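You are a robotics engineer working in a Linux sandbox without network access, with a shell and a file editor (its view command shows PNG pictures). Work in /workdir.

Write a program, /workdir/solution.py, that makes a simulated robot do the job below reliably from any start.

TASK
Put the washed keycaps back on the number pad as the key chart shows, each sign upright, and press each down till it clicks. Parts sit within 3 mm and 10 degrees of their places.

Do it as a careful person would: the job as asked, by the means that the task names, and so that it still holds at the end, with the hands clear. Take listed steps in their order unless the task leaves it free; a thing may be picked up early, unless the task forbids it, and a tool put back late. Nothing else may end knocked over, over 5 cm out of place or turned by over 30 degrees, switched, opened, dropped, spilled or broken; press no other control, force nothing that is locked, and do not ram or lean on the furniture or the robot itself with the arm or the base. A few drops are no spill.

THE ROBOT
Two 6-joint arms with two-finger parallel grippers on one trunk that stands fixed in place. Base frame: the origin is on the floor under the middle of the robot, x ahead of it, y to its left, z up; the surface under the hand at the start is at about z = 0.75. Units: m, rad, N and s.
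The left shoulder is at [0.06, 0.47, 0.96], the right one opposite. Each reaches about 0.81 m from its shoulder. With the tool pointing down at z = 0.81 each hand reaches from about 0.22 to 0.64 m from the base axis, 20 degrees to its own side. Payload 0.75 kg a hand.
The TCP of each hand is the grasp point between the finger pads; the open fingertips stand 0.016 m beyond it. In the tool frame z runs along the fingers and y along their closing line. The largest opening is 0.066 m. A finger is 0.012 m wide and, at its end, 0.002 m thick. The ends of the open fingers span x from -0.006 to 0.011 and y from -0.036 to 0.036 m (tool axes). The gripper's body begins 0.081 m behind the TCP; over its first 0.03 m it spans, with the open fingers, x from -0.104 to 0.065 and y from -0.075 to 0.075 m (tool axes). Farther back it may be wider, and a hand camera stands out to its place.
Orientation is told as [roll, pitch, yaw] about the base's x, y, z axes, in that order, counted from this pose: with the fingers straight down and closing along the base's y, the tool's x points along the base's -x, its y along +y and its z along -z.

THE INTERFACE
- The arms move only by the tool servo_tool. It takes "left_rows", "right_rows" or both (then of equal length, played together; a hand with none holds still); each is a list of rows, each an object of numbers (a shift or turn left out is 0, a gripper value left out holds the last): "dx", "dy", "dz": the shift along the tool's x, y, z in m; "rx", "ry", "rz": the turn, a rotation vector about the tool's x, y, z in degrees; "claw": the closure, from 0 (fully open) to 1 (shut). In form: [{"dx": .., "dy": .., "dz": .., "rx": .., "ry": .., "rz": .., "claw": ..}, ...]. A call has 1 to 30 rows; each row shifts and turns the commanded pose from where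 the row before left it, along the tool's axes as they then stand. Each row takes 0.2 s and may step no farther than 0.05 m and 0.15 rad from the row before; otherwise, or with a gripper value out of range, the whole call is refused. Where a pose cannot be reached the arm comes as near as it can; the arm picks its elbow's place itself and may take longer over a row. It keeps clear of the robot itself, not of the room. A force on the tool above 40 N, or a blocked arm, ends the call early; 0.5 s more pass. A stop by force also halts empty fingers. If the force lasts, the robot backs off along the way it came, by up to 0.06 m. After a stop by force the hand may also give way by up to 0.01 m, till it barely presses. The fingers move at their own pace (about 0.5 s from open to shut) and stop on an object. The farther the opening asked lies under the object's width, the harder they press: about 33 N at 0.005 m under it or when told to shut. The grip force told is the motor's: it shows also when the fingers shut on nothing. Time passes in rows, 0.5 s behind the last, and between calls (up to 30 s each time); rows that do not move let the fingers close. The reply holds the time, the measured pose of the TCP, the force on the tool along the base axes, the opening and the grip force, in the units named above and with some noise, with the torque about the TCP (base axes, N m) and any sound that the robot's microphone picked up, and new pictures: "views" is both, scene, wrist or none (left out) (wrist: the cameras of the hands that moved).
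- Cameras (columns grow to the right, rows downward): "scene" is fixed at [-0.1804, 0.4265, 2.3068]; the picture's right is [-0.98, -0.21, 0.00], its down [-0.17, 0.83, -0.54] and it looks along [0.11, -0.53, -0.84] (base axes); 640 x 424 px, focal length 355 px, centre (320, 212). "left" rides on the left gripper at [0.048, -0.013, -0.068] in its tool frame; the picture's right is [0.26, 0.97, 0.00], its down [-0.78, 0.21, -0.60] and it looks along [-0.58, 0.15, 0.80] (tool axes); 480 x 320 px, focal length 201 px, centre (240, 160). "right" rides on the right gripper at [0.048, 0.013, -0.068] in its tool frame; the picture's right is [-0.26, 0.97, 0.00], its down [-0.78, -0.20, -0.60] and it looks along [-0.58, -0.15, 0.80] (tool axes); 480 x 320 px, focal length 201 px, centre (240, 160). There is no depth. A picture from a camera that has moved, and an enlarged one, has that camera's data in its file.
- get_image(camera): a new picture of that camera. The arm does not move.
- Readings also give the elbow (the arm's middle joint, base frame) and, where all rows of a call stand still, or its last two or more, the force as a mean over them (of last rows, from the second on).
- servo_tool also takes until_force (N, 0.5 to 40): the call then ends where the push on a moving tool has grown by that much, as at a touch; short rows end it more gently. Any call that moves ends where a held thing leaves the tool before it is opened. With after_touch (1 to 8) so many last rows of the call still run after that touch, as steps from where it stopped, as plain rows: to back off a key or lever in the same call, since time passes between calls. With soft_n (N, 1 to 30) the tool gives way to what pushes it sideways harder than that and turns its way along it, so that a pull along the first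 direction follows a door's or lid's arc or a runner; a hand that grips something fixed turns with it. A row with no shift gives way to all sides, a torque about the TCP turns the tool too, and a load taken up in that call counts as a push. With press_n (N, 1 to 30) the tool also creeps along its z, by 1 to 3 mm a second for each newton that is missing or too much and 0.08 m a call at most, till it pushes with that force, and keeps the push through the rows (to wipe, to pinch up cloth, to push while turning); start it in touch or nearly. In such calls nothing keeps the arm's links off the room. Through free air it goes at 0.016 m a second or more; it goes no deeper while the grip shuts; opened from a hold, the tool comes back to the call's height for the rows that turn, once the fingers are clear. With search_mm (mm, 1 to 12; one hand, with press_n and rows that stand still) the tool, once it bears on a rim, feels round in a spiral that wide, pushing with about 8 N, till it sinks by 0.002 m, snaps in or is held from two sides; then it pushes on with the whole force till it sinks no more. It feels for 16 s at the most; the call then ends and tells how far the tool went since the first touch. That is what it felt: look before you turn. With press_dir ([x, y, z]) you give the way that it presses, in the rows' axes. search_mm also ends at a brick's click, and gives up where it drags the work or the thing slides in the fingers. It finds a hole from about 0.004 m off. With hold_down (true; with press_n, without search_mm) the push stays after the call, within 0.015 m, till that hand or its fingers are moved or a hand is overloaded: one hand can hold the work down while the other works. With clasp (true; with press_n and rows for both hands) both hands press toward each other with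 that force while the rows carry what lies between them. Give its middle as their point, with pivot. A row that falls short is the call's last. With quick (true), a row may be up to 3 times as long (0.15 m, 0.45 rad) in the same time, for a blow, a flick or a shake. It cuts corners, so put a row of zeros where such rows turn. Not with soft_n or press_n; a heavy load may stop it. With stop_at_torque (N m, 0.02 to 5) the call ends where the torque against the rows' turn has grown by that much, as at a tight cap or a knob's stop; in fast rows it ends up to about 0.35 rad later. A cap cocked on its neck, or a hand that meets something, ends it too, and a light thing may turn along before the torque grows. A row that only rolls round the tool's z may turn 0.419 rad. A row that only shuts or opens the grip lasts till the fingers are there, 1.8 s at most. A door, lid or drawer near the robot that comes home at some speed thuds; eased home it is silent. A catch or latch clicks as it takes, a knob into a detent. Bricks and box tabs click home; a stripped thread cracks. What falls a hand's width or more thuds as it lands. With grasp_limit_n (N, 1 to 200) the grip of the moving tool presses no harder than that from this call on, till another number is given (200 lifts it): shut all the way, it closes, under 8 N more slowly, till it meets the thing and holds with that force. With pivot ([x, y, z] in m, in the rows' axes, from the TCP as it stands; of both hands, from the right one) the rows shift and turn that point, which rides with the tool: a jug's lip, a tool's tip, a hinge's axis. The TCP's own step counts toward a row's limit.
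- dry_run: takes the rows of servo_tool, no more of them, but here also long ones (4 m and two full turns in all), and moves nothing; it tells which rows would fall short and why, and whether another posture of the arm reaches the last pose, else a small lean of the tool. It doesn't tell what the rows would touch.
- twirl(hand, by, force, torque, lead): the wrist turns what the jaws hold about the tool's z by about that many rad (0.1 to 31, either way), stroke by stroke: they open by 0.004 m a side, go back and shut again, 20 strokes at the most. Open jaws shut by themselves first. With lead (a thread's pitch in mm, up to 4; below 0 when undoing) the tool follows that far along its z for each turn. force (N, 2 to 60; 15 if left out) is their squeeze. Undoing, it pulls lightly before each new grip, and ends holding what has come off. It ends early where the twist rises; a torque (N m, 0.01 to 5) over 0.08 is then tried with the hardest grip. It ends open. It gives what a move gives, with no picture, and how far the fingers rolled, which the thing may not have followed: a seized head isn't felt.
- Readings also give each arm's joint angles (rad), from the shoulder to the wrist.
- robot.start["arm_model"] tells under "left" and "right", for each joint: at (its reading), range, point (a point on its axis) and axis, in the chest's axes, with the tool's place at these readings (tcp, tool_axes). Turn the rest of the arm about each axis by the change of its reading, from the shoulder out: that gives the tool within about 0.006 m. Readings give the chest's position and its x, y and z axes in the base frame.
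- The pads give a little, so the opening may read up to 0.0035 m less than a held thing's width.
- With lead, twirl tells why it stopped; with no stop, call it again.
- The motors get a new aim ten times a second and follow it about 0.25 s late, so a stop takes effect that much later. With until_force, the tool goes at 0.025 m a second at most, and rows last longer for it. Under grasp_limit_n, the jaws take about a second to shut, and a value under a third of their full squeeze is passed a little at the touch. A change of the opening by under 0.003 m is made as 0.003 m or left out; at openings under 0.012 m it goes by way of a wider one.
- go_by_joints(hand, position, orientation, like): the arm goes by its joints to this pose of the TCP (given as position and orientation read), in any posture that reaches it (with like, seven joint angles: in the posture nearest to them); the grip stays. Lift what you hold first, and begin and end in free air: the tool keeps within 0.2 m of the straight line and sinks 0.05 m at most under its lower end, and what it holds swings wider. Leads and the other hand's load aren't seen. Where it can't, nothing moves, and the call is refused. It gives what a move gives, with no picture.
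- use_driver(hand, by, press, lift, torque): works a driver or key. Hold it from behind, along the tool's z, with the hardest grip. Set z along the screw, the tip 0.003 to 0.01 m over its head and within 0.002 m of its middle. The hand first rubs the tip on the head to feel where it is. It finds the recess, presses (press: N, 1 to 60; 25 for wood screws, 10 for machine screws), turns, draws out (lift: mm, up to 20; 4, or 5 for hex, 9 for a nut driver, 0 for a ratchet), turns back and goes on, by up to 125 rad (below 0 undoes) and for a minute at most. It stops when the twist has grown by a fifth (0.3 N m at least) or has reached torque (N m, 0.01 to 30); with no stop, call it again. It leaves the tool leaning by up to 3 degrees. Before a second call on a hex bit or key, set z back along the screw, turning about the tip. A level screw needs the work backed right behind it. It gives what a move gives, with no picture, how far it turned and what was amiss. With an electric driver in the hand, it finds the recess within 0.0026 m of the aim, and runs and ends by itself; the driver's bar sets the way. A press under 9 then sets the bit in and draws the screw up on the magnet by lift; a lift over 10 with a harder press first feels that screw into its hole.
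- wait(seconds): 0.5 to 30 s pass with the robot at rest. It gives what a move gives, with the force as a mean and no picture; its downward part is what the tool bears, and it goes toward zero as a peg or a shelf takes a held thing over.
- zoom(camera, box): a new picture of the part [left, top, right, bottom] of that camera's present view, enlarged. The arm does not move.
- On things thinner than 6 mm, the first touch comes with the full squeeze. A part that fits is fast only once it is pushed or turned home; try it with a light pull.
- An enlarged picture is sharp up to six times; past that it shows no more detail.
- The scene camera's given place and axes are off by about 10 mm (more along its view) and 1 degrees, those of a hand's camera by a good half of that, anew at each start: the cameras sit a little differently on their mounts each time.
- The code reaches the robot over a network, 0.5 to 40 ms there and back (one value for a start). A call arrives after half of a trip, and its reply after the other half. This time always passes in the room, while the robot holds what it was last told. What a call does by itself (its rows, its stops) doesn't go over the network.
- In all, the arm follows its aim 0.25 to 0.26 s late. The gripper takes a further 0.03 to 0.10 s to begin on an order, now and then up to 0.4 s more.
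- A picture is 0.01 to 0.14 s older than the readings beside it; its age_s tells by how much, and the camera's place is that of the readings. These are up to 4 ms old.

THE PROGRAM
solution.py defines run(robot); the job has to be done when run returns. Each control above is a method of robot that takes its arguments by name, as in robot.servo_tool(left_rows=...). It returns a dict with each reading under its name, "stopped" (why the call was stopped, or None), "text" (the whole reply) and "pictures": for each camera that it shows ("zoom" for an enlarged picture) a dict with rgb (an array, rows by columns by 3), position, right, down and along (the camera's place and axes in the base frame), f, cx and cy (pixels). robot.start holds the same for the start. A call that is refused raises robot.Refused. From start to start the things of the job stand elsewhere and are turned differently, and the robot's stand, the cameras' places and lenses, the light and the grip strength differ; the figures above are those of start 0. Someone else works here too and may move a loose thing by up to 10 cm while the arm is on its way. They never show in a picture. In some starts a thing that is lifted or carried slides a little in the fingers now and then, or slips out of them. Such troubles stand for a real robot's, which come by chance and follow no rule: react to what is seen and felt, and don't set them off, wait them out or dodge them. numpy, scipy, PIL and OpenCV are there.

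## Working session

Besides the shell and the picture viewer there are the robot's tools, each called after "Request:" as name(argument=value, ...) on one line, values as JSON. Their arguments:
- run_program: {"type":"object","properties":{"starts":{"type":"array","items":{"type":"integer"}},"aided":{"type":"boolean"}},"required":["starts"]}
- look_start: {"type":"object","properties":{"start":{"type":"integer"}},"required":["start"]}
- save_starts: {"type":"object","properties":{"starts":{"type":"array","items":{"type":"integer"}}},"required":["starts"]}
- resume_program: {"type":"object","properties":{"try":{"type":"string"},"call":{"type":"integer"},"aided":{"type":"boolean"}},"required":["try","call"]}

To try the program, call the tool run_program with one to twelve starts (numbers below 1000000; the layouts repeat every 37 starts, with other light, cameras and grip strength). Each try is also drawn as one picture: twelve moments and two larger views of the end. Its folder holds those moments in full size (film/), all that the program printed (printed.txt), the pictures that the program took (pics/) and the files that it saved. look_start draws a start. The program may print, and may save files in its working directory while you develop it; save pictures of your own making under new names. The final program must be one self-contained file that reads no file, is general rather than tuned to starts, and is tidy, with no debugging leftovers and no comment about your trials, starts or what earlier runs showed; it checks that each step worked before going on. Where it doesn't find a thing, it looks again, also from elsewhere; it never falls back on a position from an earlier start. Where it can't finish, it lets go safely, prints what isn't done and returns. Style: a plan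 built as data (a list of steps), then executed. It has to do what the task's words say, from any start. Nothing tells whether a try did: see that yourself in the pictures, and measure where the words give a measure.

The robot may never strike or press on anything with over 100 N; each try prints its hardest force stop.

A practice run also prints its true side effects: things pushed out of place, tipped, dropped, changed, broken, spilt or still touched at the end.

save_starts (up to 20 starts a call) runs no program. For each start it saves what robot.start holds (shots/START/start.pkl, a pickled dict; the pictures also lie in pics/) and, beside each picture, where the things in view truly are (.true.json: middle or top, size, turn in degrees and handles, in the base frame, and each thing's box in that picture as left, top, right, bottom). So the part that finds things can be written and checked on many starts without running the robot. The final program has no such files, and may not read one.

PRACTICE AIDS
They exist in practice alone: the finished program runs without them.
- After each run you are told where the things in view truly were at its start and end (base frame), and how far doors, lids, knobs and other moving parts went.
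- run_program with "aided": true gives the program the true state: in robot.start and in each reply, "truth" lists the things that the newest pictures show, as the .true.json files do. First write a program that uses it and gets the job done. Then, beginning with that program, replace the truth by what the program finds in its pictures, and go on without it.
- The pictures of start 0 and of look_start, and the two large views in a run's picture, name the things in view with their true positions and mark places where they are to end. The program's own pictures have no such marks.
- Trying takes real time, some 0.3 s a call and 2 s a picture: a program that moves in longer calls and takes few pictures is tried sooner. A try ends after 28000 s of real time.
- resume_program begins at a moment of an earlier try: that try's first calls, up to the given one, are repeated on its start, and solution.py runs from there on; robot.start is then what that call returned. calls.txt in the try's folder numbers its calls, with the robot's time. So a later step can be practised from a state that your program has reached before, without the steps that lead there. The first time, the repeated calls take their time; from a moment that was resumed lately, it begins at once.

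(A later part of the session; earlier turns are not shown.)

```bash
cd /workdir; cat src/p4_arm.py src/p5_desk.py
```

```text
# ---------------------------------------------------------------- an arm

class Setback(Exception):
    """A step did not work out."""


class Arm:
    """One arm with its hand camera. Poses are where the hand truly is, as far as the camera has shown it."""

    def __init__(self, robot, side):
        self.robot, self.side = robot, side
        self.inward = 1 if side == "right" else -1  # the sense of y toward the other arm
        self.bias = np.zeros(6)  # the true joint angles less the read ones
        # Friction leaves each joint this far off its aim, after it has turned up and after it has turned down.
        self.lag = np.array([[-3, -11, -9, -4, -4, -5], [3, 30, 8, 4, 8, 5]]) / 1000
        self.heard = []
        self.holds, self.hold, self.held = None, None, None  # a cap's sign, the grip on it and its pose in the hand
        self.take(robot.start)
        self.aim, self.adrift = self.read_pose, False
        self.drawn_mount = inverse(self.read_pose) @ self.camera_pose(robot.start["pictures"][side])
        self.mount, self.shifts = self.drawn_mount, []

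    @staticmethod
    def camera_pose(data):
        axes = np.array([data["right"], data["down"], data["along"]]).T
        return frame(data["position"], Rotation.from_matrix(axes).as_matrix())

    def take(self, reply):
        self.reply = reply
        rotation = Rotation.from_euler("xyz", reply[f"{self.side}_orientation"]).as_matrix() @ TOOL_DOWN
        self.read_pose = frame(reply[f"{self.side}_position"], rotation)
        self.read_joints = joints_for(self.side, self.read_pose)
        self.opening = reply[f"{self.side}_gripper_width"]
        self.load = reply[f"{self.side}_ft_force"][2]
        self.heard += re.findall(r"snap|click|pop", str(reply.get("heard", "")))

    @property
    def pose(self):
        return tool_pose(self.side, self.read_joints + self.bias)

    def picture_from(self, data):
        joints = joints_for(self.side, self.camera_pose(data) @ inverse(self.drawn_mount))
        tool = tool_pose(self.side, joints + self.bias)
        picture = Picture(data, tool @ self.mount)
        picture.tool, picture.joints = tool, joints
        return picture

    def look(self, point=None, zoom=1):
        """A new picture: the whole view, or the part around a point, enlarged."""
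        if point is None:
            return self.picture_from(self.robot.get_image(camera=self.side)["pictures"][self.side])
        whole = Picture(self.robot.start["pictures"][self.side], self.pose @ self.mount)
        half = np.round(whole.size / zoom / 2)
        middle = np.clip(np.round(whole.project(point)), half, whole.size - half)
        box = [int(edge) for edge in (*(middle - half), *(middle + half))]
        return self.picture_from(self.robot.zoom(camera=self.side, box=box)["pictures"]["zoom"])

    def view_of(self, point, distance, swing=0.0, least_slope=15 * DEG):
        """A pose within easy reach from which the camera sees the point just ahead of the fingertips."""
        away, eye = point - SHOULDER[self.side], self.mount[:3, 3]
        sight = np.array([16 * MM, 0, FINGERTIP]) - eye
        for slope in np.arange(least_slope, 76 * DEG, 5 * DEG):
            rotation = (about_z(math.atan2(away[1], away[0]) + swing * self.inward) @ TOOL_DOWN
                        @ about_y(math.atan2(-sight[0], sight[2]) - slope))
            pose = frame(point - rotation @ (eye + sight * distance / length(sight)), rotation)
            if stretch(self.side, pose) < EASY_STRETCH - 0.02:
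                break
        return pose

    def servo(self, rows):
        self.take(self.robot.servo_tool(**{f"{self.side}_rows": rows}))
        if self.reply["stopped"] or "short by" in self.reply["text"]:
            self.aim, self.adrift = self.read_pose, True
            raise Setback(f"the {self.side} arm did not get through ({self.reply['stopped'] or 'out of reach'})")

    def play(self, aims, opening=None):
        """Lead the motors' aim through these joint angles."""
        rows, poses, pose = [], [], self.aim
        for joints in aims:
            goal = tool_pose(self.side, joints)
            shift, spin = goal[:3, 3] - pose[:3, 3], turn_of(pose[:3, :3].T @ goal[:3, :3])
            count = max(1, math.ceil(length(shift) / 0.048), math.ceil(length(spin) / 0.145))
            for _ in range(count):
                step = np.concatenate([pose[:3, :3].T @ shift, spin]) / count
                values = (*step[:3], *np.degrees(step[3:]))
                rows.append(dict(zip(("dx", "dy", "dz", "rx", "ry", "rz"), map(float, values))))
                pose = pose @ nudge(step)
                poses.append(pose)
        if opening is not None:
            rows[0]["claw"] = float(1 - opening / FULL_OPENING)
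        for first in range(0, len(rows), 30):
            self.aim = poses[first:first + 30][-1]
            self.servo(rows[first:first + 30])

    def move(self, goal, stride=0.03, opening=None, touching=False):
        """Move straight to a pose, aiming each joint beyond its place by what friction will hold it back."""
        start, first = self.pose, self.read_joints
        last = joints_for(self.side, goal) - self.bias
        count = max(1, math.ceil(length(goal[:3, 3] - start[:3, 3]) / stride),
                    math.ceil(np.abs(last - first).max() / 0.12))
        slack = first - joints_for(self.side, self.aim)
        way, anchor, aims = np.zeros(6), first, []
        for share in np.arange(1, count + 1) / count:
            joints = first + share * (last - first)
            straight = frame(start[:3, 3] + share * (goal[:3, 3] - start[:3, 3]),
                             tool_pose(self.side, joints + self.bias)[:3, :3])
            if stretch(self.side, straight) < 0.6:
                joints = joints + wrap(joints_for(self.side, straight) - self.bias - joints)
            turning = np.abs(joints - anchor) > 0.0012
            way = np.where(turning, np.sign(joints - anchor), way)
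            anchor = np.where(turning, joints, anchor)
            slack = np.where(way > 0, self.lag[0], np.where(way < 0, self.lag[1], slack))
            aims += [joints - slack] if aims else [first - slack, joints - slack]
        self.play(aims + aims[-1:], opening)
        found = np.clip(self.read_joints - aims[-1], -0.06, 0.06)
        for row, sense in enumerate((1, -1)):
            turned = (way == sense) & (sense * (self.read_joints - first) > 0.004) & (not touching)
            self.lag[row] += 0.5 * turned * (found - self.lag[row])

    def rise(self):
        if self.pose[2, 3] < TRAVEL_Z - 10 * MM:
            self.move(raised(self.pose, TRAVEL_Z - self.pose[2, 3]), stride=0.015)

    def travel(self, goal, opening=None):
        """Go to a pose by a way that passes over everything on the board."""
        self.rise()
        if goal[2, 3] < TRAVEL_Z - 10 * MM:
            self.move(raised(goal, TRAVEL_Z - goal[2, 3]), opening=opening)
        self.move(goal, opening=opening)

    def park(self):
        place = frame((0.3, -0.37 * self.inward, 0.94), TOOL_DOWN)
        if length(self.pose[:3, 3] - place[:3, 3]) > 0.04:
            self.travel(place)

    def push(self, force):
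        """Add to the push straight down, by the torque of the shoulder and the elbow alone."""
        joints = joints_for(self.side, self.aim)
        reach = length((self.read_pose[:3, 3] - SHOULDER[self.side])[:2])
        levers = np.array([reach, reach - UPPER_ARM * math.sin(self.read_joints[1] + ELBOW_BEND)])
        step = np.array([0, *(force * levers / STIFFNESS), 0, 0, 0])
        self.play([joints + step / 2, joints + step])

    def relax(self):
        """Stay in place without pushing or pulling."""
        self.play([self.read_joints - self.lag.mean(axis=0)])

    def grip(self, opening):
        self.servo([{"claw": float(1 - opening / FULL_OPENING)}])

    def regain_aim(self):
        """In free air, give the motors a known aim again after a move that was cut short."""
        if self.adrift:
            goal = raised(self.read_pose, 10 * MM)
            self.take(self.robot.go_by_joints(hand=self.side, position=goal[:3, 3].tolist(),
                                              orientation=self.reply[f"{self.side}_orientation"]))
            self.aim, self.adrift = goal, False

    def learn_mount(self, picture):
        """Set the camera's place on the hand from where its pictures show the open fingertips."""
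        picture.pose = self.drawn_mount
        shift = fingertip_shift(picture, self.opening)
        if shift is not None:
            self.shifts.append(shift)
            self.mount = frame(-np.median(self.shifts, axis=0)) @ self.drawn_mount
        picture.pose = picture.tool @ self.mount


def learn_bias(sights):
    """Set the joints' bias so that all sights (arm, picture, pad) show one pad, level on the board.

    Gives the pad's pose, or None if the sights don't agree.
    """
    arms = list(dict.fromkeys(arm for arm, _, _ in sights))
    x, y, _ = sights[0][2][:3, 3]
    slack = np.array([2 * MM, 2 * MM, MM, 0.3 * DEG, 0.3 * DEG, 0.5 * DEG])

    def errors(values):
        biases = dict(zip(arms, values[3:].reshape(-1, 6)))
        pad = level(values[0], values[1], PAD_Z, values[2])
        gaps = [inverse(pad) @ tool_pose(arm.side, picture.joints + biases[arm]) @ arm.mount
                @ inverse(picture.pose) @ seen for arm, picture, seen in sights]
        return np.concatenate([values[3:] / (2 * DEG)] + [step_of(gap) / slack for gap in gaps])

    first = np.concatenate([(x, y, yaw_of(sights[0][2]))] + [arm.bias for arm in arms])
    values = least_squares(errors, first, loss="soft_l1", f_scale=2, x_scale=0.01).x
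    if np.abs(errors(values)).max() > 6:
        return None
    for arm, bias in zip(arms, values[3:].reshape(-1, 6)):
        arm.bias = bias
    return level(values[0], values[1], PAD_Z, values[2])


# ---------------------------------------------------------------- what lies where, and how to get at it

def grip_on(quarter, tilt=0.0):
    """The tool's pose in the frame of a thing's top: turned by quarters, and leaning about its closing line."""
    rotation = about_z(quarter * math.pi / 2) @ TOOL_DOWN @ about_y(-tilt)
    return frame((0, 0, 4 * MM - GRIP_DEPTH), rotation) @ frame((0, 0, 4 * MM - FINGERTIP))


GRIPS = [((tilt / 22) ** 2, grip_on(quarter, tilt * DEG)) for tilt in (0, 10, 18, 25, 31, 37, 43) for quarter in range(4)]


def width_in(sign, grip):
    return float(2 * half_size(sign) @ np.abs(grip[:2, 1]))


def opening_for(sign, grip, play):
    return min(width_in(sign, grip) + 2 * play, FULL_OPENING)


def outside(points, pose, half):
    """How far points lie outside a rectangle as seen from above; below zero inside it."""
    beyond = np.abs(carry(inverse(pose), points)[..., :2]) - half
    return np.linalg.norm(np.maximum(beyond, 0), axis=-1) + np.minimum(beyond.max(axis=-1), 0)


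def room_at(points, rectangles):
    return np.min([outside(points, *rectangle) for rectangle in rectangles], axis=0)


def outline_of(half):
    return np.array([[a * half[0], b * half[1], 0] for a in (-1, 0, 1) for b in (-1, 0, 1)])


def body_of(pad):
    return flat(pad) @ frame(PAD_MIDDLE), PAD_HALF


def between(start, goal, share):
    spin = wrap(yaw_of(goal) - yaw_of(start))
    return level(*(start[:3, 3] + share * (goal[:3, 3] - start[:3, 3])), yaw_of(start) + share * spin)


def swept_by(start, goal):
    """The rectangles that the pad covers on its way."""
    return [body_of(between(start, goal, share)) for share in np.linspace(0, 1, 9)]


def excess(value, unit):
    return (np.maximum(value, 0) / unit) ** 2


def stack_of(spots, yaw):
    poses = np.tile(level(0, 0, 0, yaw), (len(spots), 1, 1))
    poses[:, :3, 3] = spots
    return poses


def upright_stretch(side, points):
    """The arm's stretch when it grips at these points from straight above."""
    return np.linalg.norm(points + UP * (HAND + FINGERTIP - GRIP_DEPTH) - SHOULDER[side], axis=-1)


class Desk:
    """What is known of the things, and the choices that follow from it."""

    def __init__(self):
        self.pad = self.home = None  # the pad's pose now and at first
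        self.chart, self.chart_face = None, None  # the sign of each cell, and the chart's pose
        self.board = None  # its pose and half size
        self.caps = {}  # the pose of each loose cap
        self.strays = []  # where something else lies on the board
        self.seated = {}  # the sign on each filled cell
        self.clicked = set()
        self.failed = collections.Counter()  # how often each grip has not worked on a cap

    def others(self, sign):
        return ([(flat(pose), half_size(other)) for other, pose in self.caps.items() if other != sign]
                + [(frame(point), np.full(2, 15 * MM)) for point in self.strays] + [body_of(self.pad)])

    def top_of(self, pad, cell):
        """The pose of the top of a cell's cap, or else of its stem."""
        return seat_of(pad, cell) if cell in self.seated else pad @ frame(STEMS[cell] + UP * STEM_TOP)

    def strain(self, side, pose, margin=0.0):
        """How hard a pose is for an arm: zero if easy, infinite if out of reach or too near the stand or the chart."""
        hand = carry(pose, HAND_CORNERS)
        x, y, z = np.moveaxis(hand, -1, 0)
        stand = np.minimum(np.where(z < STAND_TOP, x - STAND_EDGE, 1),
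                           np.hypot(x - SHOULDER[side][0], y - SHOULDER[side][1]) - COLUMN_RADIUS)
        along, _, before = np.moveaxis(carry(inverse(self.chart_face), hand), -1, 0)
        beside = np.maximum(CHART_EDGES[0] - along.max(axis=-1), along.min(axis=-1) - CHART_EDGES[1])
        room = np.minimum(stand.min(axis=-1), np.maximum(before.min(axis=-1), beside)) - margin
        reach, roll = stretch(side, pose) + margin, np.abs(joints_for(side, pose)[5])
        return np.where((reach > FULL_STRETCH) | (room < -3 * MM) | (roll > 2.85 - 15 * margin), np.inf,
                        excess(reach - 0.53, 0.03) + excess(30 * MM - room, 11 * MM) + 0.05 * roll)

    def grip_cost(self, side, sign, grip):
        cap, half = flat(self.caps[sign]), opening_for(sign, grip, PICK_PLAY) / 2
        fingers = [(x * MM, hand * (half + y * MM), FINGERTIP - z * MM)
                   for x in (-6, 2, 10) for hand in (-1, 1) for y in (0, 4) for z in (0, 10)]
        room = room_at(carry(cap @ grip, fingers), self.others(sign)).min()
        cramped = math.inf if room < MM else excess(10 * MM - room, 3 * MM)
        return (self.strain(side, cap @ grip) + cramped + 3 * (width_in(sign, grip) > 30 * MM)
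                + 4 * self.failed[side, sign, grip.tobytes()])

    def seating_grips(self, side, sign, pad):
        """The upright grips that suit a cap, each with the strain of holding it so on its stem."""
        seat = flat(seat_of(pad, self.chart.index(sign)))
        return [(self.strain(side, seat @ grip), grip) for _, grip in GRIPS[:4] if width_in(sign, grip) < 30 * MM]

    def seating_grip(self, side, sign):
        """The grip with which an arm can bring a cap straight to its stem, or None."""
        cost, grip = min(((cost + self.grip_cost(side, sign, grip), grip)
                          for cost, grip in self.seating_grips(side, sign, self.pad)), key=lambda way: way[0])
        easy = stretch(side, self.caps[sign] @ grip) < EASY_STRETCH + 15 * MM and not is_tipped(self.caps[sign])
        return grip if easy and cost < 10 else None

    def spots(self):
        """Places all over the board, at the height of a cap's top."""
        pose, half = self.board
        x, y = np.meshgrid(*[np.arange(-size, size, 10 * MM) for size in half])
        return carry(pose, np.column_stack([x.ravel(), y.ravel(), np.full(x.size, CAP_HEIGHT)]))

    def ways_to_grip(self, sign):
        """The best ways to take a loose cap, each as its cost, the arm and the grip."""
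        return sorted(((lean + self.grip_cost(side, sign, grip), side, grip)
                       for side in SHOULDER for lean, grip in GRIPS), key=lambda way: way[0])[:12]

    def way_to_put(self, sign, cap, ways, worker, goal):
        """The arm, grip and new pose that get a cap off the pad's way to its goal and into the worker's reach.

        Where there is no room for that, any pose off that way will do. Gives None if there is none.
        """
        spots = self.spots()
        blocks = self.others(sign) + swept_by(self.pad, goal)
        spots = spots[room_at(spots, blocks) > CAP_WIDTH]
        choices = []
        for yaw in np.arange(0, 360, 30) * DEG:
            places = stack_of(spots, yaw)
            outlines = carry(places, outline_of(half_size(sign)))
            room, rim = room_at(outlines, blocks).min(axis=1), -outside(outlines, *self.board).max(axis=1)
            onward = np.min([cost + 2 * self.strain(worker, places @ grip, 12 * MM)
                             for cost, grip in self.seating_grips(worker, sign, goal)], axis=0)
            fitness = (np.where((room < 22 * MM) | (rim < 3 * MM), np.inf, 0) + excess(36 * MM - room, 7 * MM)
                       + excess(15 * MM - rim, 8 * MM) + np.minimum(onward, 20 * (1 + upright_stretch(worker, spots)))
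                       + 2 * np.linalg.norm(spots - cap[:3, 3], axis=1) + 0.1 * abs(wrap(yaw - yaw_of(cap))))
            for cost, side, grip in ways:
                costs = cost + fitness + self.strain(side, places @ grip, 5 * MM)
                choices.append((costs.min(), side, grip, places[costs.argmin()]))
        cost, *way = min(choices, key=lambda choice: choice[0])
        return way if cost < math.inf else None

    def in_the_way(self, goal):
        """The loose caps that the pad would touch on its way, or leave too little room to grip."""
        swept = swept_by(self.pad, goal)
        outlines = {sign: carry(pose, outline_of(half_size(sign))) for sign, pose in self.caps.items()}
        return [sign for sign, outline in outlines.items() if room_at(outline, swept).min() < 18 * MM]

    def handle(self, goal):
        """The cost, the arm, the cell and the grip with which the pad is best slid to a pose."""
        choices = []
        for side, (lean, grip) in itertools.product(SHOULDER, GRIPS[:24]):
            costs = sum(self.strain(side, np.array([flat(self.top_of(pad, cell)) for cell in range(len(CELLS))]) @ grip)
                        for pad in (self.pad, between(self.pad, goal, 0.5), goal))
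            for cell, cost in enumerate(costs):
                wide = cell in self.seated and width_in(self.seated[cell], grip) > 30 * MM
                choices.append((cost + 2 * lean + 2 * wide + length(STEMS[cell] - PAD_MIDDLE) / (40 * MM), side, cell, grip))
        return min(choices, key=lambda choice: choice[0])

    def workplace(self, side):
        """The cost and the pose of the best place for the pad where one arm reaches all its stems."""
        spots, choices = self.spots(), []
        helper = next(other for other in SHOULDER if other != side)
        shared = spots[(upright_stretch(side, spots) < 0.55) & (upright_stretch(helper, spots) < 0.62)
                       & (outside(spots, *self.board) < -20 * MM) & (spots[:, 0] > STAND_EDGE + 80 * MM)]
        for x, y in itertools.product(np.arange(-20, 11) * 0.01, np.arange(-30, 31) * 0.01):
            goal = frame((x, y, 0)) @ flat(self.pad)
            seats = carry(goal, STEMS + UP * SEATED_TOP)
            reach, nearest = upright_stretch(side, seats).max(), seats[:, 0].min() - STAND_EDGE
            overhang = outside(carry(body_of(goal)[0], outline_of(PAD_HALF)), *self.board).max()
            if 0.5 < reach < EASY_STRETCH + 10 * MM and overhang < 5 * MM and nearest > 80 * MM:
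                no_handover = not np.any(outside(shared, *body_of(goal)) > 50 * MM)
                choices.append((2 * excess(reach - 0.53, 0.03) + 15 * math.hypot(x, y) + len(self.in_the_way(goal))
                                + excess(overhang + 10 * MM, 10 * MM) + excess(100 * MM - nearest, 12 * MM)
                                + 20 * no_handover, goal))
        cost, goal = min(choices, key=lambda choice: choice[0], default=(math.inf, self.pad))
        return cost + self.handle(goal)[0], goal
```

```bash
cd /workdir; sed -n 1,420p src/p6_job.py
```

```text
# ---------------------------------------------------------------- the steps

CAP_TOP_Z = BOARD_Z + CAP_HEIGHT
# Where to look for the pad, and for the chart and the caps as seen from the pad (x ahead, y outward).
PAD_SEARCH = [(0.47, 0), (0.38, 0), (0.56, 0), (0.47, -0.15), (0.47, 0.15), (0.35, -0.25), (0.35, 0.25)]
CHART_SEARCH = [(0.26, 0.04), (0.26, -0.04), (0.26, 0.16), (0.26, -0.16), (0.18, 0), (0.34, 0)]
CAP_SEARCH = [(-0.15, 0.25), (0.05, 0.25), (-0.17, 0.38), (-0.17, 0.1), (0.03, 0.38), (0.03, 0.1), (-0.26, 0.28),
              (0.15, 0.36), (0.1, 0), (-0.06, 0.5)]
MOST_SETBACKS = 5


class Job:
    """The steps of the job. Each checks its result and raises a Setback if that is not as it should be."""

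    def __init__(self, robot):
        self.arms = {side: Arm(robot, side) for side in ("right", "left")}
        self.busy = self.arms["right"]  # the arm that has moved last
        self.desk = Desk()
        self.worker, self.workplace = None, None  # the side that seats the caps, and where the pad lies for that
        self.blue = np.zeros((0, 2), np.float32)
        self.setbacks = collections.Counter()
        self.checked = False

    def use(self, side):
        for arm in self.arms.values():
            if arm.side != side:
                arm.park()
        self.busy = self.arms[side]
        return self.busy

    def nearer_side(self, point):
        return min(SHOULDER, key=lambda side: length(point - SHOULDER[side]))

    def view(self, side, point, distance, swing=0.0, least_slope=15 * DEG):
        arm = self.use(side)
        arm.travel(arm.view_of(point, distance, swing, least_slope), FULL_OPENING)
        return arm.look()

    # ------------------------------------------------------------ finding things

    def sight_bare_pad(self, side, places):
        """The first sight (arm, picture, pose) of the whole pad when looking at these places."""
        arm = self.arms[side]
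        for point in places:
            for swing in (0, -0.4):
                picture = self.view(side, point, 0.33, swing)
                arm.learn_mount(picture)
                pad, marks = find_bare_pad(picture), stem_marks(picture)
                if pad is not None:
                    return arm, picture, pad
                if len(marks) < 4:
                    break
                point = np.median(picture.at_height(marks, PAD_Z), axis=0)
        raise Setback("the number pad is not in sight")

    def get_bearings(self):
        """Find the pad, and learn from it how the arms and cameras truly stand."""
        places, sights = [np.array([x, y, PAD_Z]) for x, y in PAD_SEARCH], []
        for side, arm in self.arms.items():
            sights.append(self.sight_bare_pad(side, places))
            places.insert(0, np.array([*sights[-1][2][:2, 3], PAD_Z]))
            for distance, swing, slope in ((0.26, 0, 15), (0.26, -0.6, 15), (0.25, 0.4, 35)):
                picture = self.view(side, places[0], distance, swing, slope * DEG)
                arm.learn_mount(picture)
                pad = find_bare_pad(picture)
                if pad is not None:
                    sights.append((arm, picture, pad))
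            if not arm.shifts:
                raise Setback(f"the {side} camera does not show its fingertips")
        self.desk.pad = self.desk.home = learn_bias(sights)
        if self.desk.pad is None:
            raise Setback("the views of the number pad disagree")

    def study_chart(self):
        desk = self.desk
        for (ahead, outward), side in itertools.product(CHART_SEARCH, self.arms):
            arm = self.arms[side]
            point = desk.home[:3, 3] + (ahead, -outward * arm.inward, 0.09)
            for swing in (-0.3, -0.5):
                picture = self.view(side, point, 0.45, swing, 60 * DEG)
                cells = chart_cells(picture)
                if len(cells) < 4:
                    break
                ray = picture.rays(np.vstack(cells)[:, 0].mean(axis=0))
                point = picture.pose[:3, 3] + ray / length(ray) * length(point - picture.pose[:3, 3])
                chart = read_chart(picture) or read_chart(arm.look(point, 1.7))
                if chart:
                    desk.chart, desk.chart_face = chart
                    return
        raise Setback("the key chart cannot be read")

    def before_chart(self, points):
        return carry(inverse(self.desk.chart_face), points)[..., 2] > 0

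    def note_board(self, picture):
        points = board_points(picture)
        points = np.vstack([self.blue, points[self.before_chart(points), :2]]).astype(np.float32)
        if len(points) > 2:
            self.blue = cv2.convexHull(points)[:, 0]
            (x, y), size, angle = cv2.minAreaRect(self.blue)
            self.desk.board = level(x, y, BOARD_Z, angle * DEG), np.array(size) / 2

    def scan(self, point, swing=0.0):
        """Look at a part of the desk and read the caps there that are not where they were last seen."""
        desk, side = self.desk, self.nearer_side(point)
        picture = self.view(side, point, 0.28, swing)
        if self.workplace is None:
            self.note_board(picture)
        if desk.board is None:
            return
        board = carry(desk.board[0], box_corners(desk.board[1], 0, 0))[:4, :2]
        close_ups = []
        for mark in cap_marks(picture, np.array([*point[:2], CAP_TOP_Z - 5 * MM]), board):
            pixel = picture.project(mark)
            known = [(pose, sign) for sign, pose in desk.caps.items()]
            known += [(seat_of(desk.pad, cell), sign) for cell, sign in desk.seated.items()]
            if (not self.before_chart(mark) or picture.pixel_size(mark) > 2.2 * MM
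                    or any(outside(picture.at_height(pixel, pose[2, 3] - 5 * MM), pose, half_size(sign)) < 6 * MM
                           for pose, sign in known)):
                continue
            on_pad = outside(mark, *body_of(desk.pad)) < 0
            mark = picture.at_height(pixel, CAP_TOP_Z + 25 * MM * on_pad)
            inland = outside(mark, *desk.board) < -25 * MM
            seen_in, reading = picture, inland and read_sign(picture, frame(mark), 22 * MM, 0.94)
            if not reading:
                around = mark + box_corners((30 * MM, 30 * MM), 0, 0)
                seen_in = next((earlier for earlier in close_ups if earlier.shows(around).all()), None)
                if seen_in is None:
                    seen_in = self.arms[side].look(mark, float(np.clip(picture.pixel_size(mark) / (0.4 * MM), 2, 6)))
                    close_ups.append(seen_in)
                reading = read_cap(seen_in, mark, 22 * MM)
            if reading and reading[0] not in desk.seated.values() and abs(reading[1][2, 3] - mark[2]) < 35 * MM:
                sign, pose = reading
                desk.caps[sign] = settled(frame(seen_in.at_height(seen_in.project(pose[:3, 3]), mark[2]), pose[:3, :3]))

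    def missing(self):
        desk = self.desk
        return [sign for sign in desk.chart if sign not in desk.caps and sign not in desk.seated.values()]

    def survey(self):
        """Look over the desk till all loose caps are found; the first looks also show the board."""
        tried = self.setbacks.total()
        for pair in (CAP_SEARCH[index:index + 2] for index in range(0, len(CAP_SEARCH), 2)):
            for arm, (ahead, outward) in itertools.product(reversed(self.arms.values()), pair):
                if self.missing() or (self.workplace is None and pair[0] == CAP_SEARCH[0]):
                    point = self.desk.home[:2, 3] + (ahead, -outward * arm.inward)
                    self.scan(np.array([*point, CAP_TOP_Z]), (0, -0.5, 0.5)[tried % 3])
        if self.desk.board is None:
            raise Setback("the board is not in sight")

    def find_pad(self):
        """Find the pad anew, by its stems or by the sign of a seated cap."""
        desk = self.desk
        places = [desk.pad[:3, 3]] + [np.array([x, y, PAD_Z]) for x, y in PAD_SEARCH]
        if not desk.seated:
            desk.pad = flat(self.sight_bare_pad(self.nearer_side(places[0]), places)[2])
            return
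        for point, swing in itertools.product(places, (0, -0.6)):
            side = self.nearer_side(point)
            picture = self.view(side, point, 0.26, swing)
            guesses = itertools.chain([desk.pad, find_bare_pad(picture)], self.pads_by_signs(side, picture, point))
            for guess in guesses:
                fit = guess is not None and fit_pad(picture, flat(guess), desk.seated)
                if fit and len(fit[1]) >= 9 and set(fit[1]) & set(desk.seated):
                    desk.pad = flat(fit[0])
                    return
        raise Setback("the number pad is not in sight")

    def pads_by_signs(self, side, picture, point):
        """Poses of the pad that would fit the seated signs around a point."""
        desk = self.desk
        around = point[:2] + box_corners((0.2, 0.2), 0, 0)[:4, :2]
        marks = cap_marks(picture, np.array([*point[:2], PAD_Z + SEATED_TOP]), around)
        for mark in sorted(marks, key=lambda mark: length(mark - point))[:10]:
            reading = read_sign(self.arms[side].look(mark, 3), frame(mark), 22 * MM)
            if reading and reading[0] in desk.seated.values():
                yield level(*reading[1][:2, 3], mark[2], yaw_of(reading[1])) @ inverse(
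                    seat_of(np.eye(4), desk.chart.index(reading[0])))

    def see_pad(self, arm, slack):
        """Refine the pad's pose, which should be right within the slack, from where the hand is."""
        desk, picture = self.desk, arm.look()
        fit = fit_pad(picture, flat(desk.pad), desk.seated, shift_slack=slack)
        if not fit or (len(fit[1]) < 3 and slack > 5 * MM) or length((fit[0] - desk.pad)[:2, 3]) > slack + 4 * MM:
            raise Setback("the number pad is not where it was")
        desk.pad = fit[0]
        return picture

    def see_held(self, arm):
        """Check that the cap is still in the hand, and measure how it sits there."""
        sign = arm.holds
        if arm.opening < CAP_HEIGHT - 4 * MM:
            arm.holds = None
            raise Setback(f"cap {sign} has slipped out of the hand")
        picture = arm.look(carry(arm.pose, arm.held[:3, 3]), 2.5)
        for lean in (0, 15, -15, 30, -30):
            swing = frame((0, 0, FINGERTIP - 4 * MM), about_y(lean * DEG)) @ frame((0, 0, 4 * MM - FINGERTIP))
            cap = fit_cap(picture, sign, picture.tool @ swing @ arm.held, 10 * MM, 6 * DEG)
            if cap is not None:
                arm.held = inverse(picture.tool) @ cap
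                return
        raise Setback(f"cap {sign} cannot be made out in the hand")

    # ------------------------------------------------------------ moving caps

    def descend(self, arm, goal):
        """Lower the open fingers around something, and make up for a stop too high or too low."""
        arm.move(goal, stride=6 * MM)
        if abs(arm.pose[2, 3] - goal[2, 3]) > 2.5 * MM:
            arm.move(goal, stride=6 * MM, touching=True)
        if arm.pose[2, 3] - goal[2, 3] > 5 * MM:
            raise Setback("the fingers have met something on their way down")

    def pick(self, arm, sign, grip):
        desk, opening = self.desk, opening_for(sign, grip, PICK_PLAY)
        desk.failed[arm.side, sign, grip.tobytes()] += 1
        arm.travel(raised(flat(desk.caps[sign]) @ grip, 50 * MM), opening)
        point = desk.caps.pop(sign)[:3, 3]
        reading = read_cap(arm.look(point, 2.5), point, 25 * MM)
        if reading and reading[0] not in desk.seated.values():
            desk.caps[reading[0]] = reading[1]
        if sign not in desk.caps or desk.grip_cost(arm.side, sign, grip) == math.inf:
            raise Setback(f"cap {sign} is not where it was")
        arm.move(raised(flat(desk.caps[sign]) @ grip, 17 * MM), stride=0.012)
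        cap = fit_cap(arm.look(desk.caps[sign][:3, 3], 2.5), sign, desk.caps.pop(sign), 8 * MM)
        if cap is None:
            raise Setback(f"cap {sign} is not where it was")
        self.descend(arm, flat(cap) @ grip)
        arm.grip(0)
        if abs(arm.opening - width_in(sign, grip)) > 4 * MM:
            raise Setback(f"the fingers have missed cap {sign}")
        arm.holds, arm.hold, arm.held = sign, grip, inverse(grip)
        arm.rise()
        desk.failed[arm.side, sign, grip.tobytes()] -= 1

    def put(self, arm, spot):
        """Set the held cap down at a pose, let go and rise."""
        sign, goal = arm.holds, spot @ arm.hold
        corners = carry(goal @ arm.held, box_corners(half_size(sign), -CAP_HEIGHT, 0))
        goal = frame((*(spot[:3, 3] - corners.mean(axis=0))[:2], BOARD_Z - corners[:, 2].min())) @ goal
        arm.move(raised(goal, 12 * MM), stride=0.012)
        arm.move(raised(goal, -2 * MM), stride=5 * MM, touching=True)
        if arm.pose[2, 3] - goal[2, 3] > 10 * MM:
            self.desk.strays.append(spot[:3, 3])
            raise Setback(f"the place for cap {sign} is not free")
        arm.relax()
        arm.grip(opening_for(sign, arm.hold, 6 * MM))
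        arm.holds = None
        arm.rise()
        cap = fit_cap(arm.look(spot[:3, 3], 2.5), sign, spot, 15 * MM)
        if cap is None:
            raise Setback(f"cap {sign} is not where it was set down")
        self.desk.caps[sign] = flat(cap)

    def carry_to(self, arm, spot):
        goal = spot @ arm.hold
        arm.travel(raised(goal, TRAVEL_Z - goal[2, 3]))

    def shift(self, sign):
        """Move a cap off the pad's way and toward the arm that seats it."""
        desk = self.desk
        way = desk.way_to_put(sign, desk.caps[sign], desk.ways_to_grip(sign), self.worker, self.workplace)
        if way is None:
            raise Setback(f"cap {sign} cannot be reached")
        side, grip, spot = way
        arm = self.use(side)
        self.pick(arm, sign, grip)
        self.carry_to(arm, spot)
        self.see_held(arm)
        self.put(arm, spot)

    def fetch(self, sign):
        """Bring a cap to where the worker can take it straight to its stem."""
        desk = self.desk
        if sign not in desk.caps:
            self.survey()
        for _ in range(4):
            if sign not in desk.caps:
                raise Setback(f"cap {sign} is not in sight")
            if desk.seating_grip(self.worker, sign) is not None:
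                return
            self.shift(sign)
        raise Setback(f"cap {sign} cannot be brought within reach")

    # ------------------------------------------------------------ seating caps

    def thread(self, arm, cell):
        """Lower the held cap onto its stem; tells whether the stem has entered it."""
        def over(height):
            return seat_of(self.desk.pad, cell) @ frame(UP * height) @ inverse(arm.held)

        def offset(slack):
            picture = self.see_pad(arm, slack)
            return (inverse(seat_of(self.desk.pad, cell)) @ picture.tool @ arm.held)[:3, 3]

        arm.travel(over(40 * MM))
        self.see_held(arm)
        if arm.held[2, 2] > -math.cos(12 * DEG) or length(arm.held[:3, 3] - UP * (FINGERTIP - GRIP_DEPTH)) > 7 * MM:
            raise Setback(f"cap {arm.holds} sits askew in the hand")
        offset(10 * MM)
        arm.move(over(20 * MM), stride=8 * MM)
        self.see_held(arm)
        offset(3 * MM)
        for _ in range(3):
            arm.move(over(10 * MM), stride=6 * MM)
            if length(offset(2 * MM)[:2]) < 2.2 * MM:
                break
        arm.move(over(-0.5 * MM), stride=3 * MM, touching=True)
        left = offset(2 * MM)
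        return length(left[:2]) < 3.2 * MM and left[2] < 6 * MM

    def push_home(self, arm):
        """Push harder by steps till a click is heard, and ease off again."""
        for force in (7, 6, 6, 6):
            if self.has_clicked(arm) or arm.load > 28:
                break
            arm.push(force)
        arm.relax()

    def has_clicked(self, arm):
        return bool(arm.heard) and arm.heard[-1] != "pop"

    def seat(self, sign):
        desk, arm = self.desk, self.use(self.worker)
        cell = desk.chart.index(sign)
        self.pick(arm, sign, desk.seating_grip(self.worker, sign))
        arm.heard.clear()
        if not any(self.thread(arm, cell) for _ in range(3)):
            raise Setback(f"cap {sign} does not go onto its stem")
        self.push_home(arm)
        arm.grip(CAP_WIDTH + 2 * PAD_PLAY)
        arm.holds = None
        desk.seated[cell] = sign
        arm.rise()
        if self.has_clicked(arm):
            desk.clicked.add(cell)
        else:
            self.press(cell)

    def sits_right(self, arm, cell):
        """Whether the cell's own sign stands upright in its place and no higher than it should."""
        desk = self.desk
        seat = seat_of(desk.pad, cell)
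        cap = fit_cap(arm.look(seat[:3, 3], 3), desk.seated[cell], seat, 6 * MM)
        if cap is None:
            return False
        error = step_of(inverse(seat) @ cap)
        return length(error[:2]) < 3 * MM and error[2] < 4 * MM and length(error[3:]) < 8 * DEG

    def press(self, cell):
        """Press a cap down with the shut fingers, unless it is known to have clicked."""
        desk = self.desk
        if cell in desk.clicked:
            return
        seat = flat(seat_of(desk.pad, cell))
        _, side, grip = min(((lean + desk.strain(side, seat @ grip), side, grip)
                             for side in SHOULDER for lean, grip in GRIPS), key=lambda choice: choice[0])
        arm = self.use(side)

        def over(height):
            return seat_of(desk.pad, cell) @ frame(UP * (height + GRIP_DEPTH)) @ grip

        arm.travel(over(32 * MM), CAP_WIDTH + 2 * PAD_PLAY)
        self.see_pad(arm, 10 * MM)
        if fit_cap(arm.look(seat[:3, 3], 3), desk.seated[cell], seat_of(desk.pad, cell), 6 * MM) is None:
            raise Setback(f"cap {desk.seated.pop(cell)} is not on its stem")
        arm.move(over(12 * MM), stride=8 * MM, opening=0)
        arm.heard.clear()
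        arm.move(over(-MM), stride=3 * MM, touching=True)
        self.push_home(arm)
        arm.move(over(32 * MM), stride=0.012)
        arm.grip(CAP_WIDTH + 2 * PAD_PLAY)
        self.see_pad(arm, 10 * MM)
        if not (self.has_clicked(arm) or self.sits_right(arm, cell)):
            raise Setback(f"cap {desk.seated[cell]} does not go down")
        desk.clicked.add(cell)

    # ------------------------------------------------------------ moving the pad

    def choose_workplace(self):
        places = {side: self.desk.workplace(side) for side in ([self.worker] if self.desk.seated else SHOULDER)}
        self.worker = min(places, key=lambda side: places[side][0])
        self.workplace = places[self.worker][1]

    def clear_way(self):
        """Move the caps that lie between the pad and its workplace."""
        desk = self.desk
        for _ in range(3):
            while desk.in_the_way(self.workplace):
                self.shift(desk.in_the_way(self.workplace)[0])
            self.scan(np.array([*self.workplace[:2, 3], CAP_TOP_Z]))
            if not desk.in_the_way(self.workplace):
                return
        raise Setback("the pad's way is not clear")

    def slide(self, goal):
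        """Slide the pad over the board, holding it by a stem or by a seated cap."""
        desk = self.desk
        cost, side, cell, grip = desk.handle(goal)
        if cost == math.inf:
            if is_near(desk.pad, goal, 50 * MM, 30 * DEG):
                raise Setback("the number pad cannot be reached")
            self.slide(between(desk.pad, goal, 0.5))
            return self.slide(goal)
        arm = self.use(side)
        width = width_in(desk.seated[cell], grip) if cell in desk.seated else CAP_WIDTH
        opening = min(width + 2 * PAD_PLAY, FULL_OPENING)
        arm.travel(raised(flat(desk.top_of(desk.pad, cell)) @ grip, 42 * MM), opening)
        self.see_pad(arm, 12 * MM)
        arm.move(raised(flat(desk.top_of(desk.pad, cell)) @ grip, 13 * MM), stride=0.01)
        self.see_pad(arm, 3 * MM)
        self.descend(arm, flat(desk.top_of(desk.pad, cell)) @ grip)
        arm.heard.clear()
        arm.grip(0)
        for _ in range(3):
            if arm.opening < 3 * MM:
                raise Setback("the fingers have lost the pad")
            picture = self.see_pad(arm, 8 * MM)
```

```bash
cd /workdir; sed -n 420,545p src/p6_job.py; cat dev/spy.py dev/build.sh dev/ed.py dev/lib.py dev/sh.py dev/tr.sh
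```

```text
            picture = self.see_pad(arm, 8 * MM)
            if is_near(desk.pad, goal, 7 * MM, 5 * DEG):
                break
            way = level(*goal[:2, 3], desk.pad[2, 3], yaw_of(goal)) @ inverse(flat(desk.pad))
            arm.move(way @ picture.tool, stride=8 * MM, touching=True)
            desk.pad = arm.pose @ inverse(picture.tool) @ desk.pad
        arm.relax()
        arm.grip(opening)
        arm.rise()
        if "pop" in arm.heard:
            desk.clicked.discard(cell)
        self.see_pad(arm, 12 * MM)
        if not is_near(desk.pad, goal, 20 * MM, 10 * DEG):
            raise Setback("the number pad has not come along")

    # ------------------------------------------------------------ the whole

    def check(self):
        """Look at the finished pad; a cap that does not sit right is pressed or seated again."""
        desk = self.desk
        doubtful = set(desk.seated)
        for swing in (0, -0.6, 0.5):
            if doubtful:
                picture = self.view(self.nearer_side(desk.pad[:3, 3]), desk.pad[:3, 3], 0.24, swing)
                fit = fit_pad(picture, flat(desk.pad), desk.seated)
                if not fit:
                    raise Setback("the number pad is not where it was")
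                doubtful -= set(fit[1])
        desk.clicked -= doubtful
        if doubtful:
            raise Setback(f"these caps do not look right: {' '.join(desk.seated[cell] for cell in doubtful)}")
        self.checked = True

    def plan(self):
        """The steps that are left, each as its subject, its action and the action's arguments."""
        desk = self.desk
        if desk.board is None:
            return ([("pad", self.get_bearings)] * (desk.home is None)
                    + [("chart", self.study_chart)] * (desk.chart is None)
                    + [("board", self.survey), ("board", self.choose_workplace)])
        loose = [sign for sign in desk.chart if sign not in desk.seated.values() and self.setbacks[sign] < MOST_SETBACKS]
        loose.sort(key=lambda sign: (sign not in desk.caps, self.setbacks[sign] > 1,
                                     length(desk.caps.get(sign, desk.pad)[:3, 3] - SHOULDER[self.worker])))
        steps = []
        if loose and not is_near(desk.pad, self.workplace, 20 * MM, 10 * DEG):
            steps += [("way", self.clear_way), ("pad", self.slide, self.workplace)]
        for sign in loose:
            steps += [(sign, self.fetch, sign), (sign, self.seat, sign)]
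        if (loose or not is_near(desk.pad, desk.home, 20 * MM, 10 * DEG)) and self.setbacks["home"] < MOST_SETBACKS:
            steps += [("home", self.slide, desk.home)]
        if not self.checked:
            steps += [(sign, self.press, cell) for cell, sign in enumerate(desk.chart)
                      if sign in loose or (cell in desk.seated and self.setbacks[sign] < MOST_SETBACKS)]
            steps += [("check", self.check)]
        return steps

    def let_go(self):
        """Set down what the hands hold on a free place, and lift them clear."""
        for arm in self.arms.values():
            if arm.holds and arm.opening > CAP_HEIGHT - 4 * MM:
                arm.rise()
                arm.regain_aim()
                way = self.desk.way_to_put(arm.holds, arm.pose @ arm.held, [(0, arm.side, arm.hold)],
                                           self.worker, self.workplace)
                if way is None:
                    raise Setback(f"there is no free place for cap {arm.holds}")
                self.carry_to(arm, way[2])
                self.put(arm, way[2])
            elif arm.pose[2, 3] < TRAVEL_Z - 10 * MM:
                arm.relax()
                arm.grip(min(max(arm.opening, CAP_WIDTH) + 2 * PAD_PLAY * (arm.opening < CAP_WIDTH + MM), FULL_OPENING))
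                arm.rise()
            arm.holds = None
            arm.regain_aim()

    def recovery(self):
        """The steps after a setback: free the hands, and look again at the pad and at where it happened."""
        steps = [self.let_go] * 3
        if self.desk.home is not None:
            steps += [self.find_pad]
        if self.workplace is not None:
            steps += [functools.partial(self.scan, np.array([*self.busy.pose[:2, 3], CAP_TOP_Z]))]
        return [("recovery", step) for step in steps]

    def undone(self):
        desk = self.desk
        if desk.chart is None:
            return ["no cap is on the pad, as the pad or the key chart was not made out"]
        faults = [f"cap {sign} is not pressed home" if cell in desk.seated else f"cap {sign} is not on its stem"
                  for cell, sign in enumerate(desk.chart) if cell not in desk.clicked]
        return faults + ["the pad is not back in its place"] * (not is_near(desk.pad, desk.home, 40 * MM, 25 * DEG))


def is_near(pose, goal, distance, angle):
    return length((pose - goal)[:2, 3]) < distance and abs(wrap(yaw_of(pose) - yaw_of(goal))) < angle


def execute(job, steps, robot):
    """Carry out steps; gives the subject of the one that failed, or None."""
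    for subject, action, *arguments in steps:
        try:
            action(*arguments)
        except (Setback, robot.Refused) as setback:
            print(f"Setback: {setback}.")
            return subject
    return None


def run(robot):
    job = Job(robot)
    while job.setbacks.total() < 30 and (steps := job.plan()):
        subject = execute(job, steps, robot)
        if subject is None:
            continue
        job.setbacks[subject] += 1
        if subject not in SIGNS and subject != "home" and job.setbacks[subject] >= MOST_SETBACKS:
            break
        for step in job.recovery():
            execute(job, [step], robot)
    for step in [("hands", job.let_go)] + [("hands", arm.park) for arm in job.arms.values()]:
        execute(job, [step], robot)
    faults = job.undone()
    print("Not done: " + "; ".join(faults) + "." if faults else "All caps are on their stems and pressed home.")


import pickle, time, traceback, builtins
np.set_printoptions(precision=1, suppress=True, linewidth=170)
LOG=[]; TRACE=[]; STACK=[]
def trace(*a): TRACE.append(f"{len(LOG):4d} {'.'*len(STACK)}"+' '.join(str(x) for x in a))
def dpose(A,B):
    D=inverse(A)@B; return np.round(np.r_[D[:3,3]*1e3,turn_of(D[:3,:3])/DEG],1)
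def short(x):
    if isinstance(x,Arm): return x.side[0]
    if isinstance(x,np.ndarray) and x.shape==(4,4): return f"<{x[0,3]*1e3:.0f},{x[1,3]*1e3:.0f},{x[2,3]*1e3:.0f},y{yaw_of(x)/DEG:.0f},t{math.acos(min(1,abs(x[2,2])))/DEG:.0f}>"
    if isinstance(x,np.ndarray): return str(np.round(x*1e3))
    if isinstance(x,float): return f'{x:.3f}'
    return str(x)
class Spy:
    def __init__(s,r): s._r=r; s.start=r.start; s.Refused=r.Refused
    def __getattr__(s,n):
        def f(**k):
            d=getattr(s._r,n)(**k); e=dict(d); e.pop('text',None)
            e['pictures']={a:{**b,'rgb':None} for a,b in (d.get('pictures') or {}).items()}
            LOG.append(['/'.join(STACK),n,e,k,None])
            if d.get('heard') or d.get('stopped'): trace('HEARD',d.get('heard'),d.get('stopped'))
            return d
        return f
def wrapm(name):
    f=getattr(Job,name)
    def g(self,*a):
        if name not in('see_pad','see_held','descend','push_home','let_go') and not(name=='press' and a[0] in self.desk.clicked): trace(name,*map(short,a))
        STACK.append(name); old=self.desk.pad; h=a[0].held if name=='see_held' else None
        try: r=f(self,*a)
        except Setback as e:
            if not getattr(e,'seen',0): trace('SETBACK',e); e.seen=1; builtins.print(len(LOG),'/'.join(STACK),end=' ')
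            raise
        finally: STACK.pop()
        if name=='see_pad':
            arm=a[0]; x=''
            if arm.holds: x=dpose(seat_of(self.desk.pad,self.desk.chart.index(arm.holds)),r.tool@arm.held)
            trace('pad',dpose(old,self.desk.pad),x)
        if name=='see_held': trace('held',dpose(h,a[0].held),a[0].opening)
        if name=='descend': trace('desc',dpose(a[1],a[0].pose),round(stretch(a[0].side,a[1]),3))
        if name=='get_bearings': trace('pad',short(self.desk.pad),*[(x.bias/DEG,np.array(x.shifts).round(4).tolist()) for x in self.arms.values()])
        if name=='study_chart': trace(self.desk.chart,short(self.desk.chart_face))
        if name=='scan': trace('caps',len(self.desk.caps),'missing',self.missing())
        if name=='choose_workplace': trace(self.worker,short(self.workplace),short(self.desk.board[0]),short(self.desk.board[1]),{k:short(v) for k,v in self.desk.caps.items()})
        if name in('thread','sits_right'): trace('->',r,'load',a[0].load)
        return r
    setattr(Job,name,g)
for _n in 'get_bearings study_chart scan survey find_pad see_pad see_held descend pick put shift thread push_home seat sits_right press choose_workplace clear_way slide check let_go'.split():
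    if hasattr(Job,_n): wrapm(_n)
_pf=Arm.picture_from
def _pf2(self,data):
    p=_pf(self,data); LOG[-1][4]=(p.pose,p.tool); return p
Arm.picture_from=_pf2
_run=run
def run(robot):
    try: _run(Spy(robot))
    finally:
        pickle.dump(LOG,open('log.pkl','wb')); open('trace.txt','w').write('\n'.join(TRACE)+'\n')
#!/bin/bash
cd /workdir; cat src/p*.py "$@" > solution.py
def sub(f,a,b,n=1):
    f='/workdir/src/'+{'0':'p0_head','2':'p2_geom','3':'p3_vision','4':'p4_arm','5':'p5_desk','6':'p6_job'}[f]+'.py' if len(f)==1 else f
    s=open(f).read(); assert s.count(a)>=1 and (n==0 or s.count(a)==1),(f,s.count(a),a); open(f,'w').write(s.replace(a,b))
def between(f,a,b,new):
    f='/workdir/src/'+{'0':'p0_head','2':'p2_geom','3':'p3_vision','4':'p4_arm','5':'p5_desk','6':'p6_job'}[f]+'.py' if len(f)==1 else f
    s=open(f).read(); i=s.index(a); j=s.index(b,i) if b else len(s); open(f,'w').write(s[:i]+new+s[j:])
import glob,pickle,json,time,sys
sys.path.insert(0,'/workdir'); sys.path.insert(0,'/workdir/dev')
exec(''.join(open(f).read() for f in sorted(glob.glob('/workdir/src/p*.py'))))
from lg import pics,show
from tile import tile
np.set_printoptions(precision=4,suppress=True,linewidth=160)
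def rawpic(c): return Picture(c,frame(c['position'],Rotation.from_matrix(np.array([c['right'],c['down'],c['along']]).T).as_matrix()))
def dpose(A,B):
    D=inverse(A)@B; return np.round(np.r_[D[:3,3]*1e3,turn_of(D[:3,:3])/DEG],2)
def truth(s):
    t={}
    for c in ['scene','left','right']:
        for x in json.load(open(f'/workdir/shots/{s}/pics/000_{c}.true.json'))['things']: t[tuple(x['centre'])]=x
    return list(t.values())
class Run:
    def __init__(s,name,start):
        s.dir=f'/workdir/runs/{name}_start{start}'; s.L=pickle.load(open(s.dir+'/log.pkl','rb'))
        fs=sorted((f for f in glob.glob(s.dir+'/pics/*.png') if not f.split('/')[-1].startswith('000_')),key=lambda f:int(f.split('/')[-1].split('_')[0]))
        idx=[i for i,e in enumerate(s.L) if e[2]['pictures']]; s.file=dict(zip(idx,fs))
        if len(idx)!=len(fs): print('count differs',len(idx),len(fs))
    def pic(s,i):
        d=dict(list(s.L[i][2]['pictures'].values())[0]); d['rgb']=cv2.imread(s.file[i])[...,::-1]
        p=Picture(d,s.L[i][4][0]); p.tool=s.L[i][4][1]; return p
    def show(s,ids,cols=3,out='/workdir/view/a.png',gamma=.8):
        ids=[i for i in ids if i in s.file]; tile([cv2.imread(s.file[i]) for i in ids],cols,out,[f'{i} {s.L[i][0]}' for i in ids],gamma)
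from lib import *
# usage: sh.py run start:i,i,a-b ... [c=cols]
run=sys.argv[1]; fs=[]; cols=3
for a in sys.argv[2:]:
    if a.startswith('c='): cols=int(a[2:]); continue
    s,ids=a.split(':'); R=Run(run,s)
    for t in ids.split(','):
        lo,hi=(t.split('-')*2)[:2] if '-' in t else (t,t)
        fs+=[(s,R,i) for i in range(int(lo),int(hi)+1) if i in R.file]
tile([cv2.imread(r.file[i]) for s,r,i in fs],cols,'/workdir/view/a.png',[f'{s}:{i} {r.L[i][0]}' for s,r,i in fs],.8); print(len(fs))
#!/bin/bash
# tr.sh run start lo hi
awk -v a=$3 -v b=$4 '$1>=a && $1<=b' /workdir/runs/$1_start$2/trace.txt | cut -c1-${5:-170}
```

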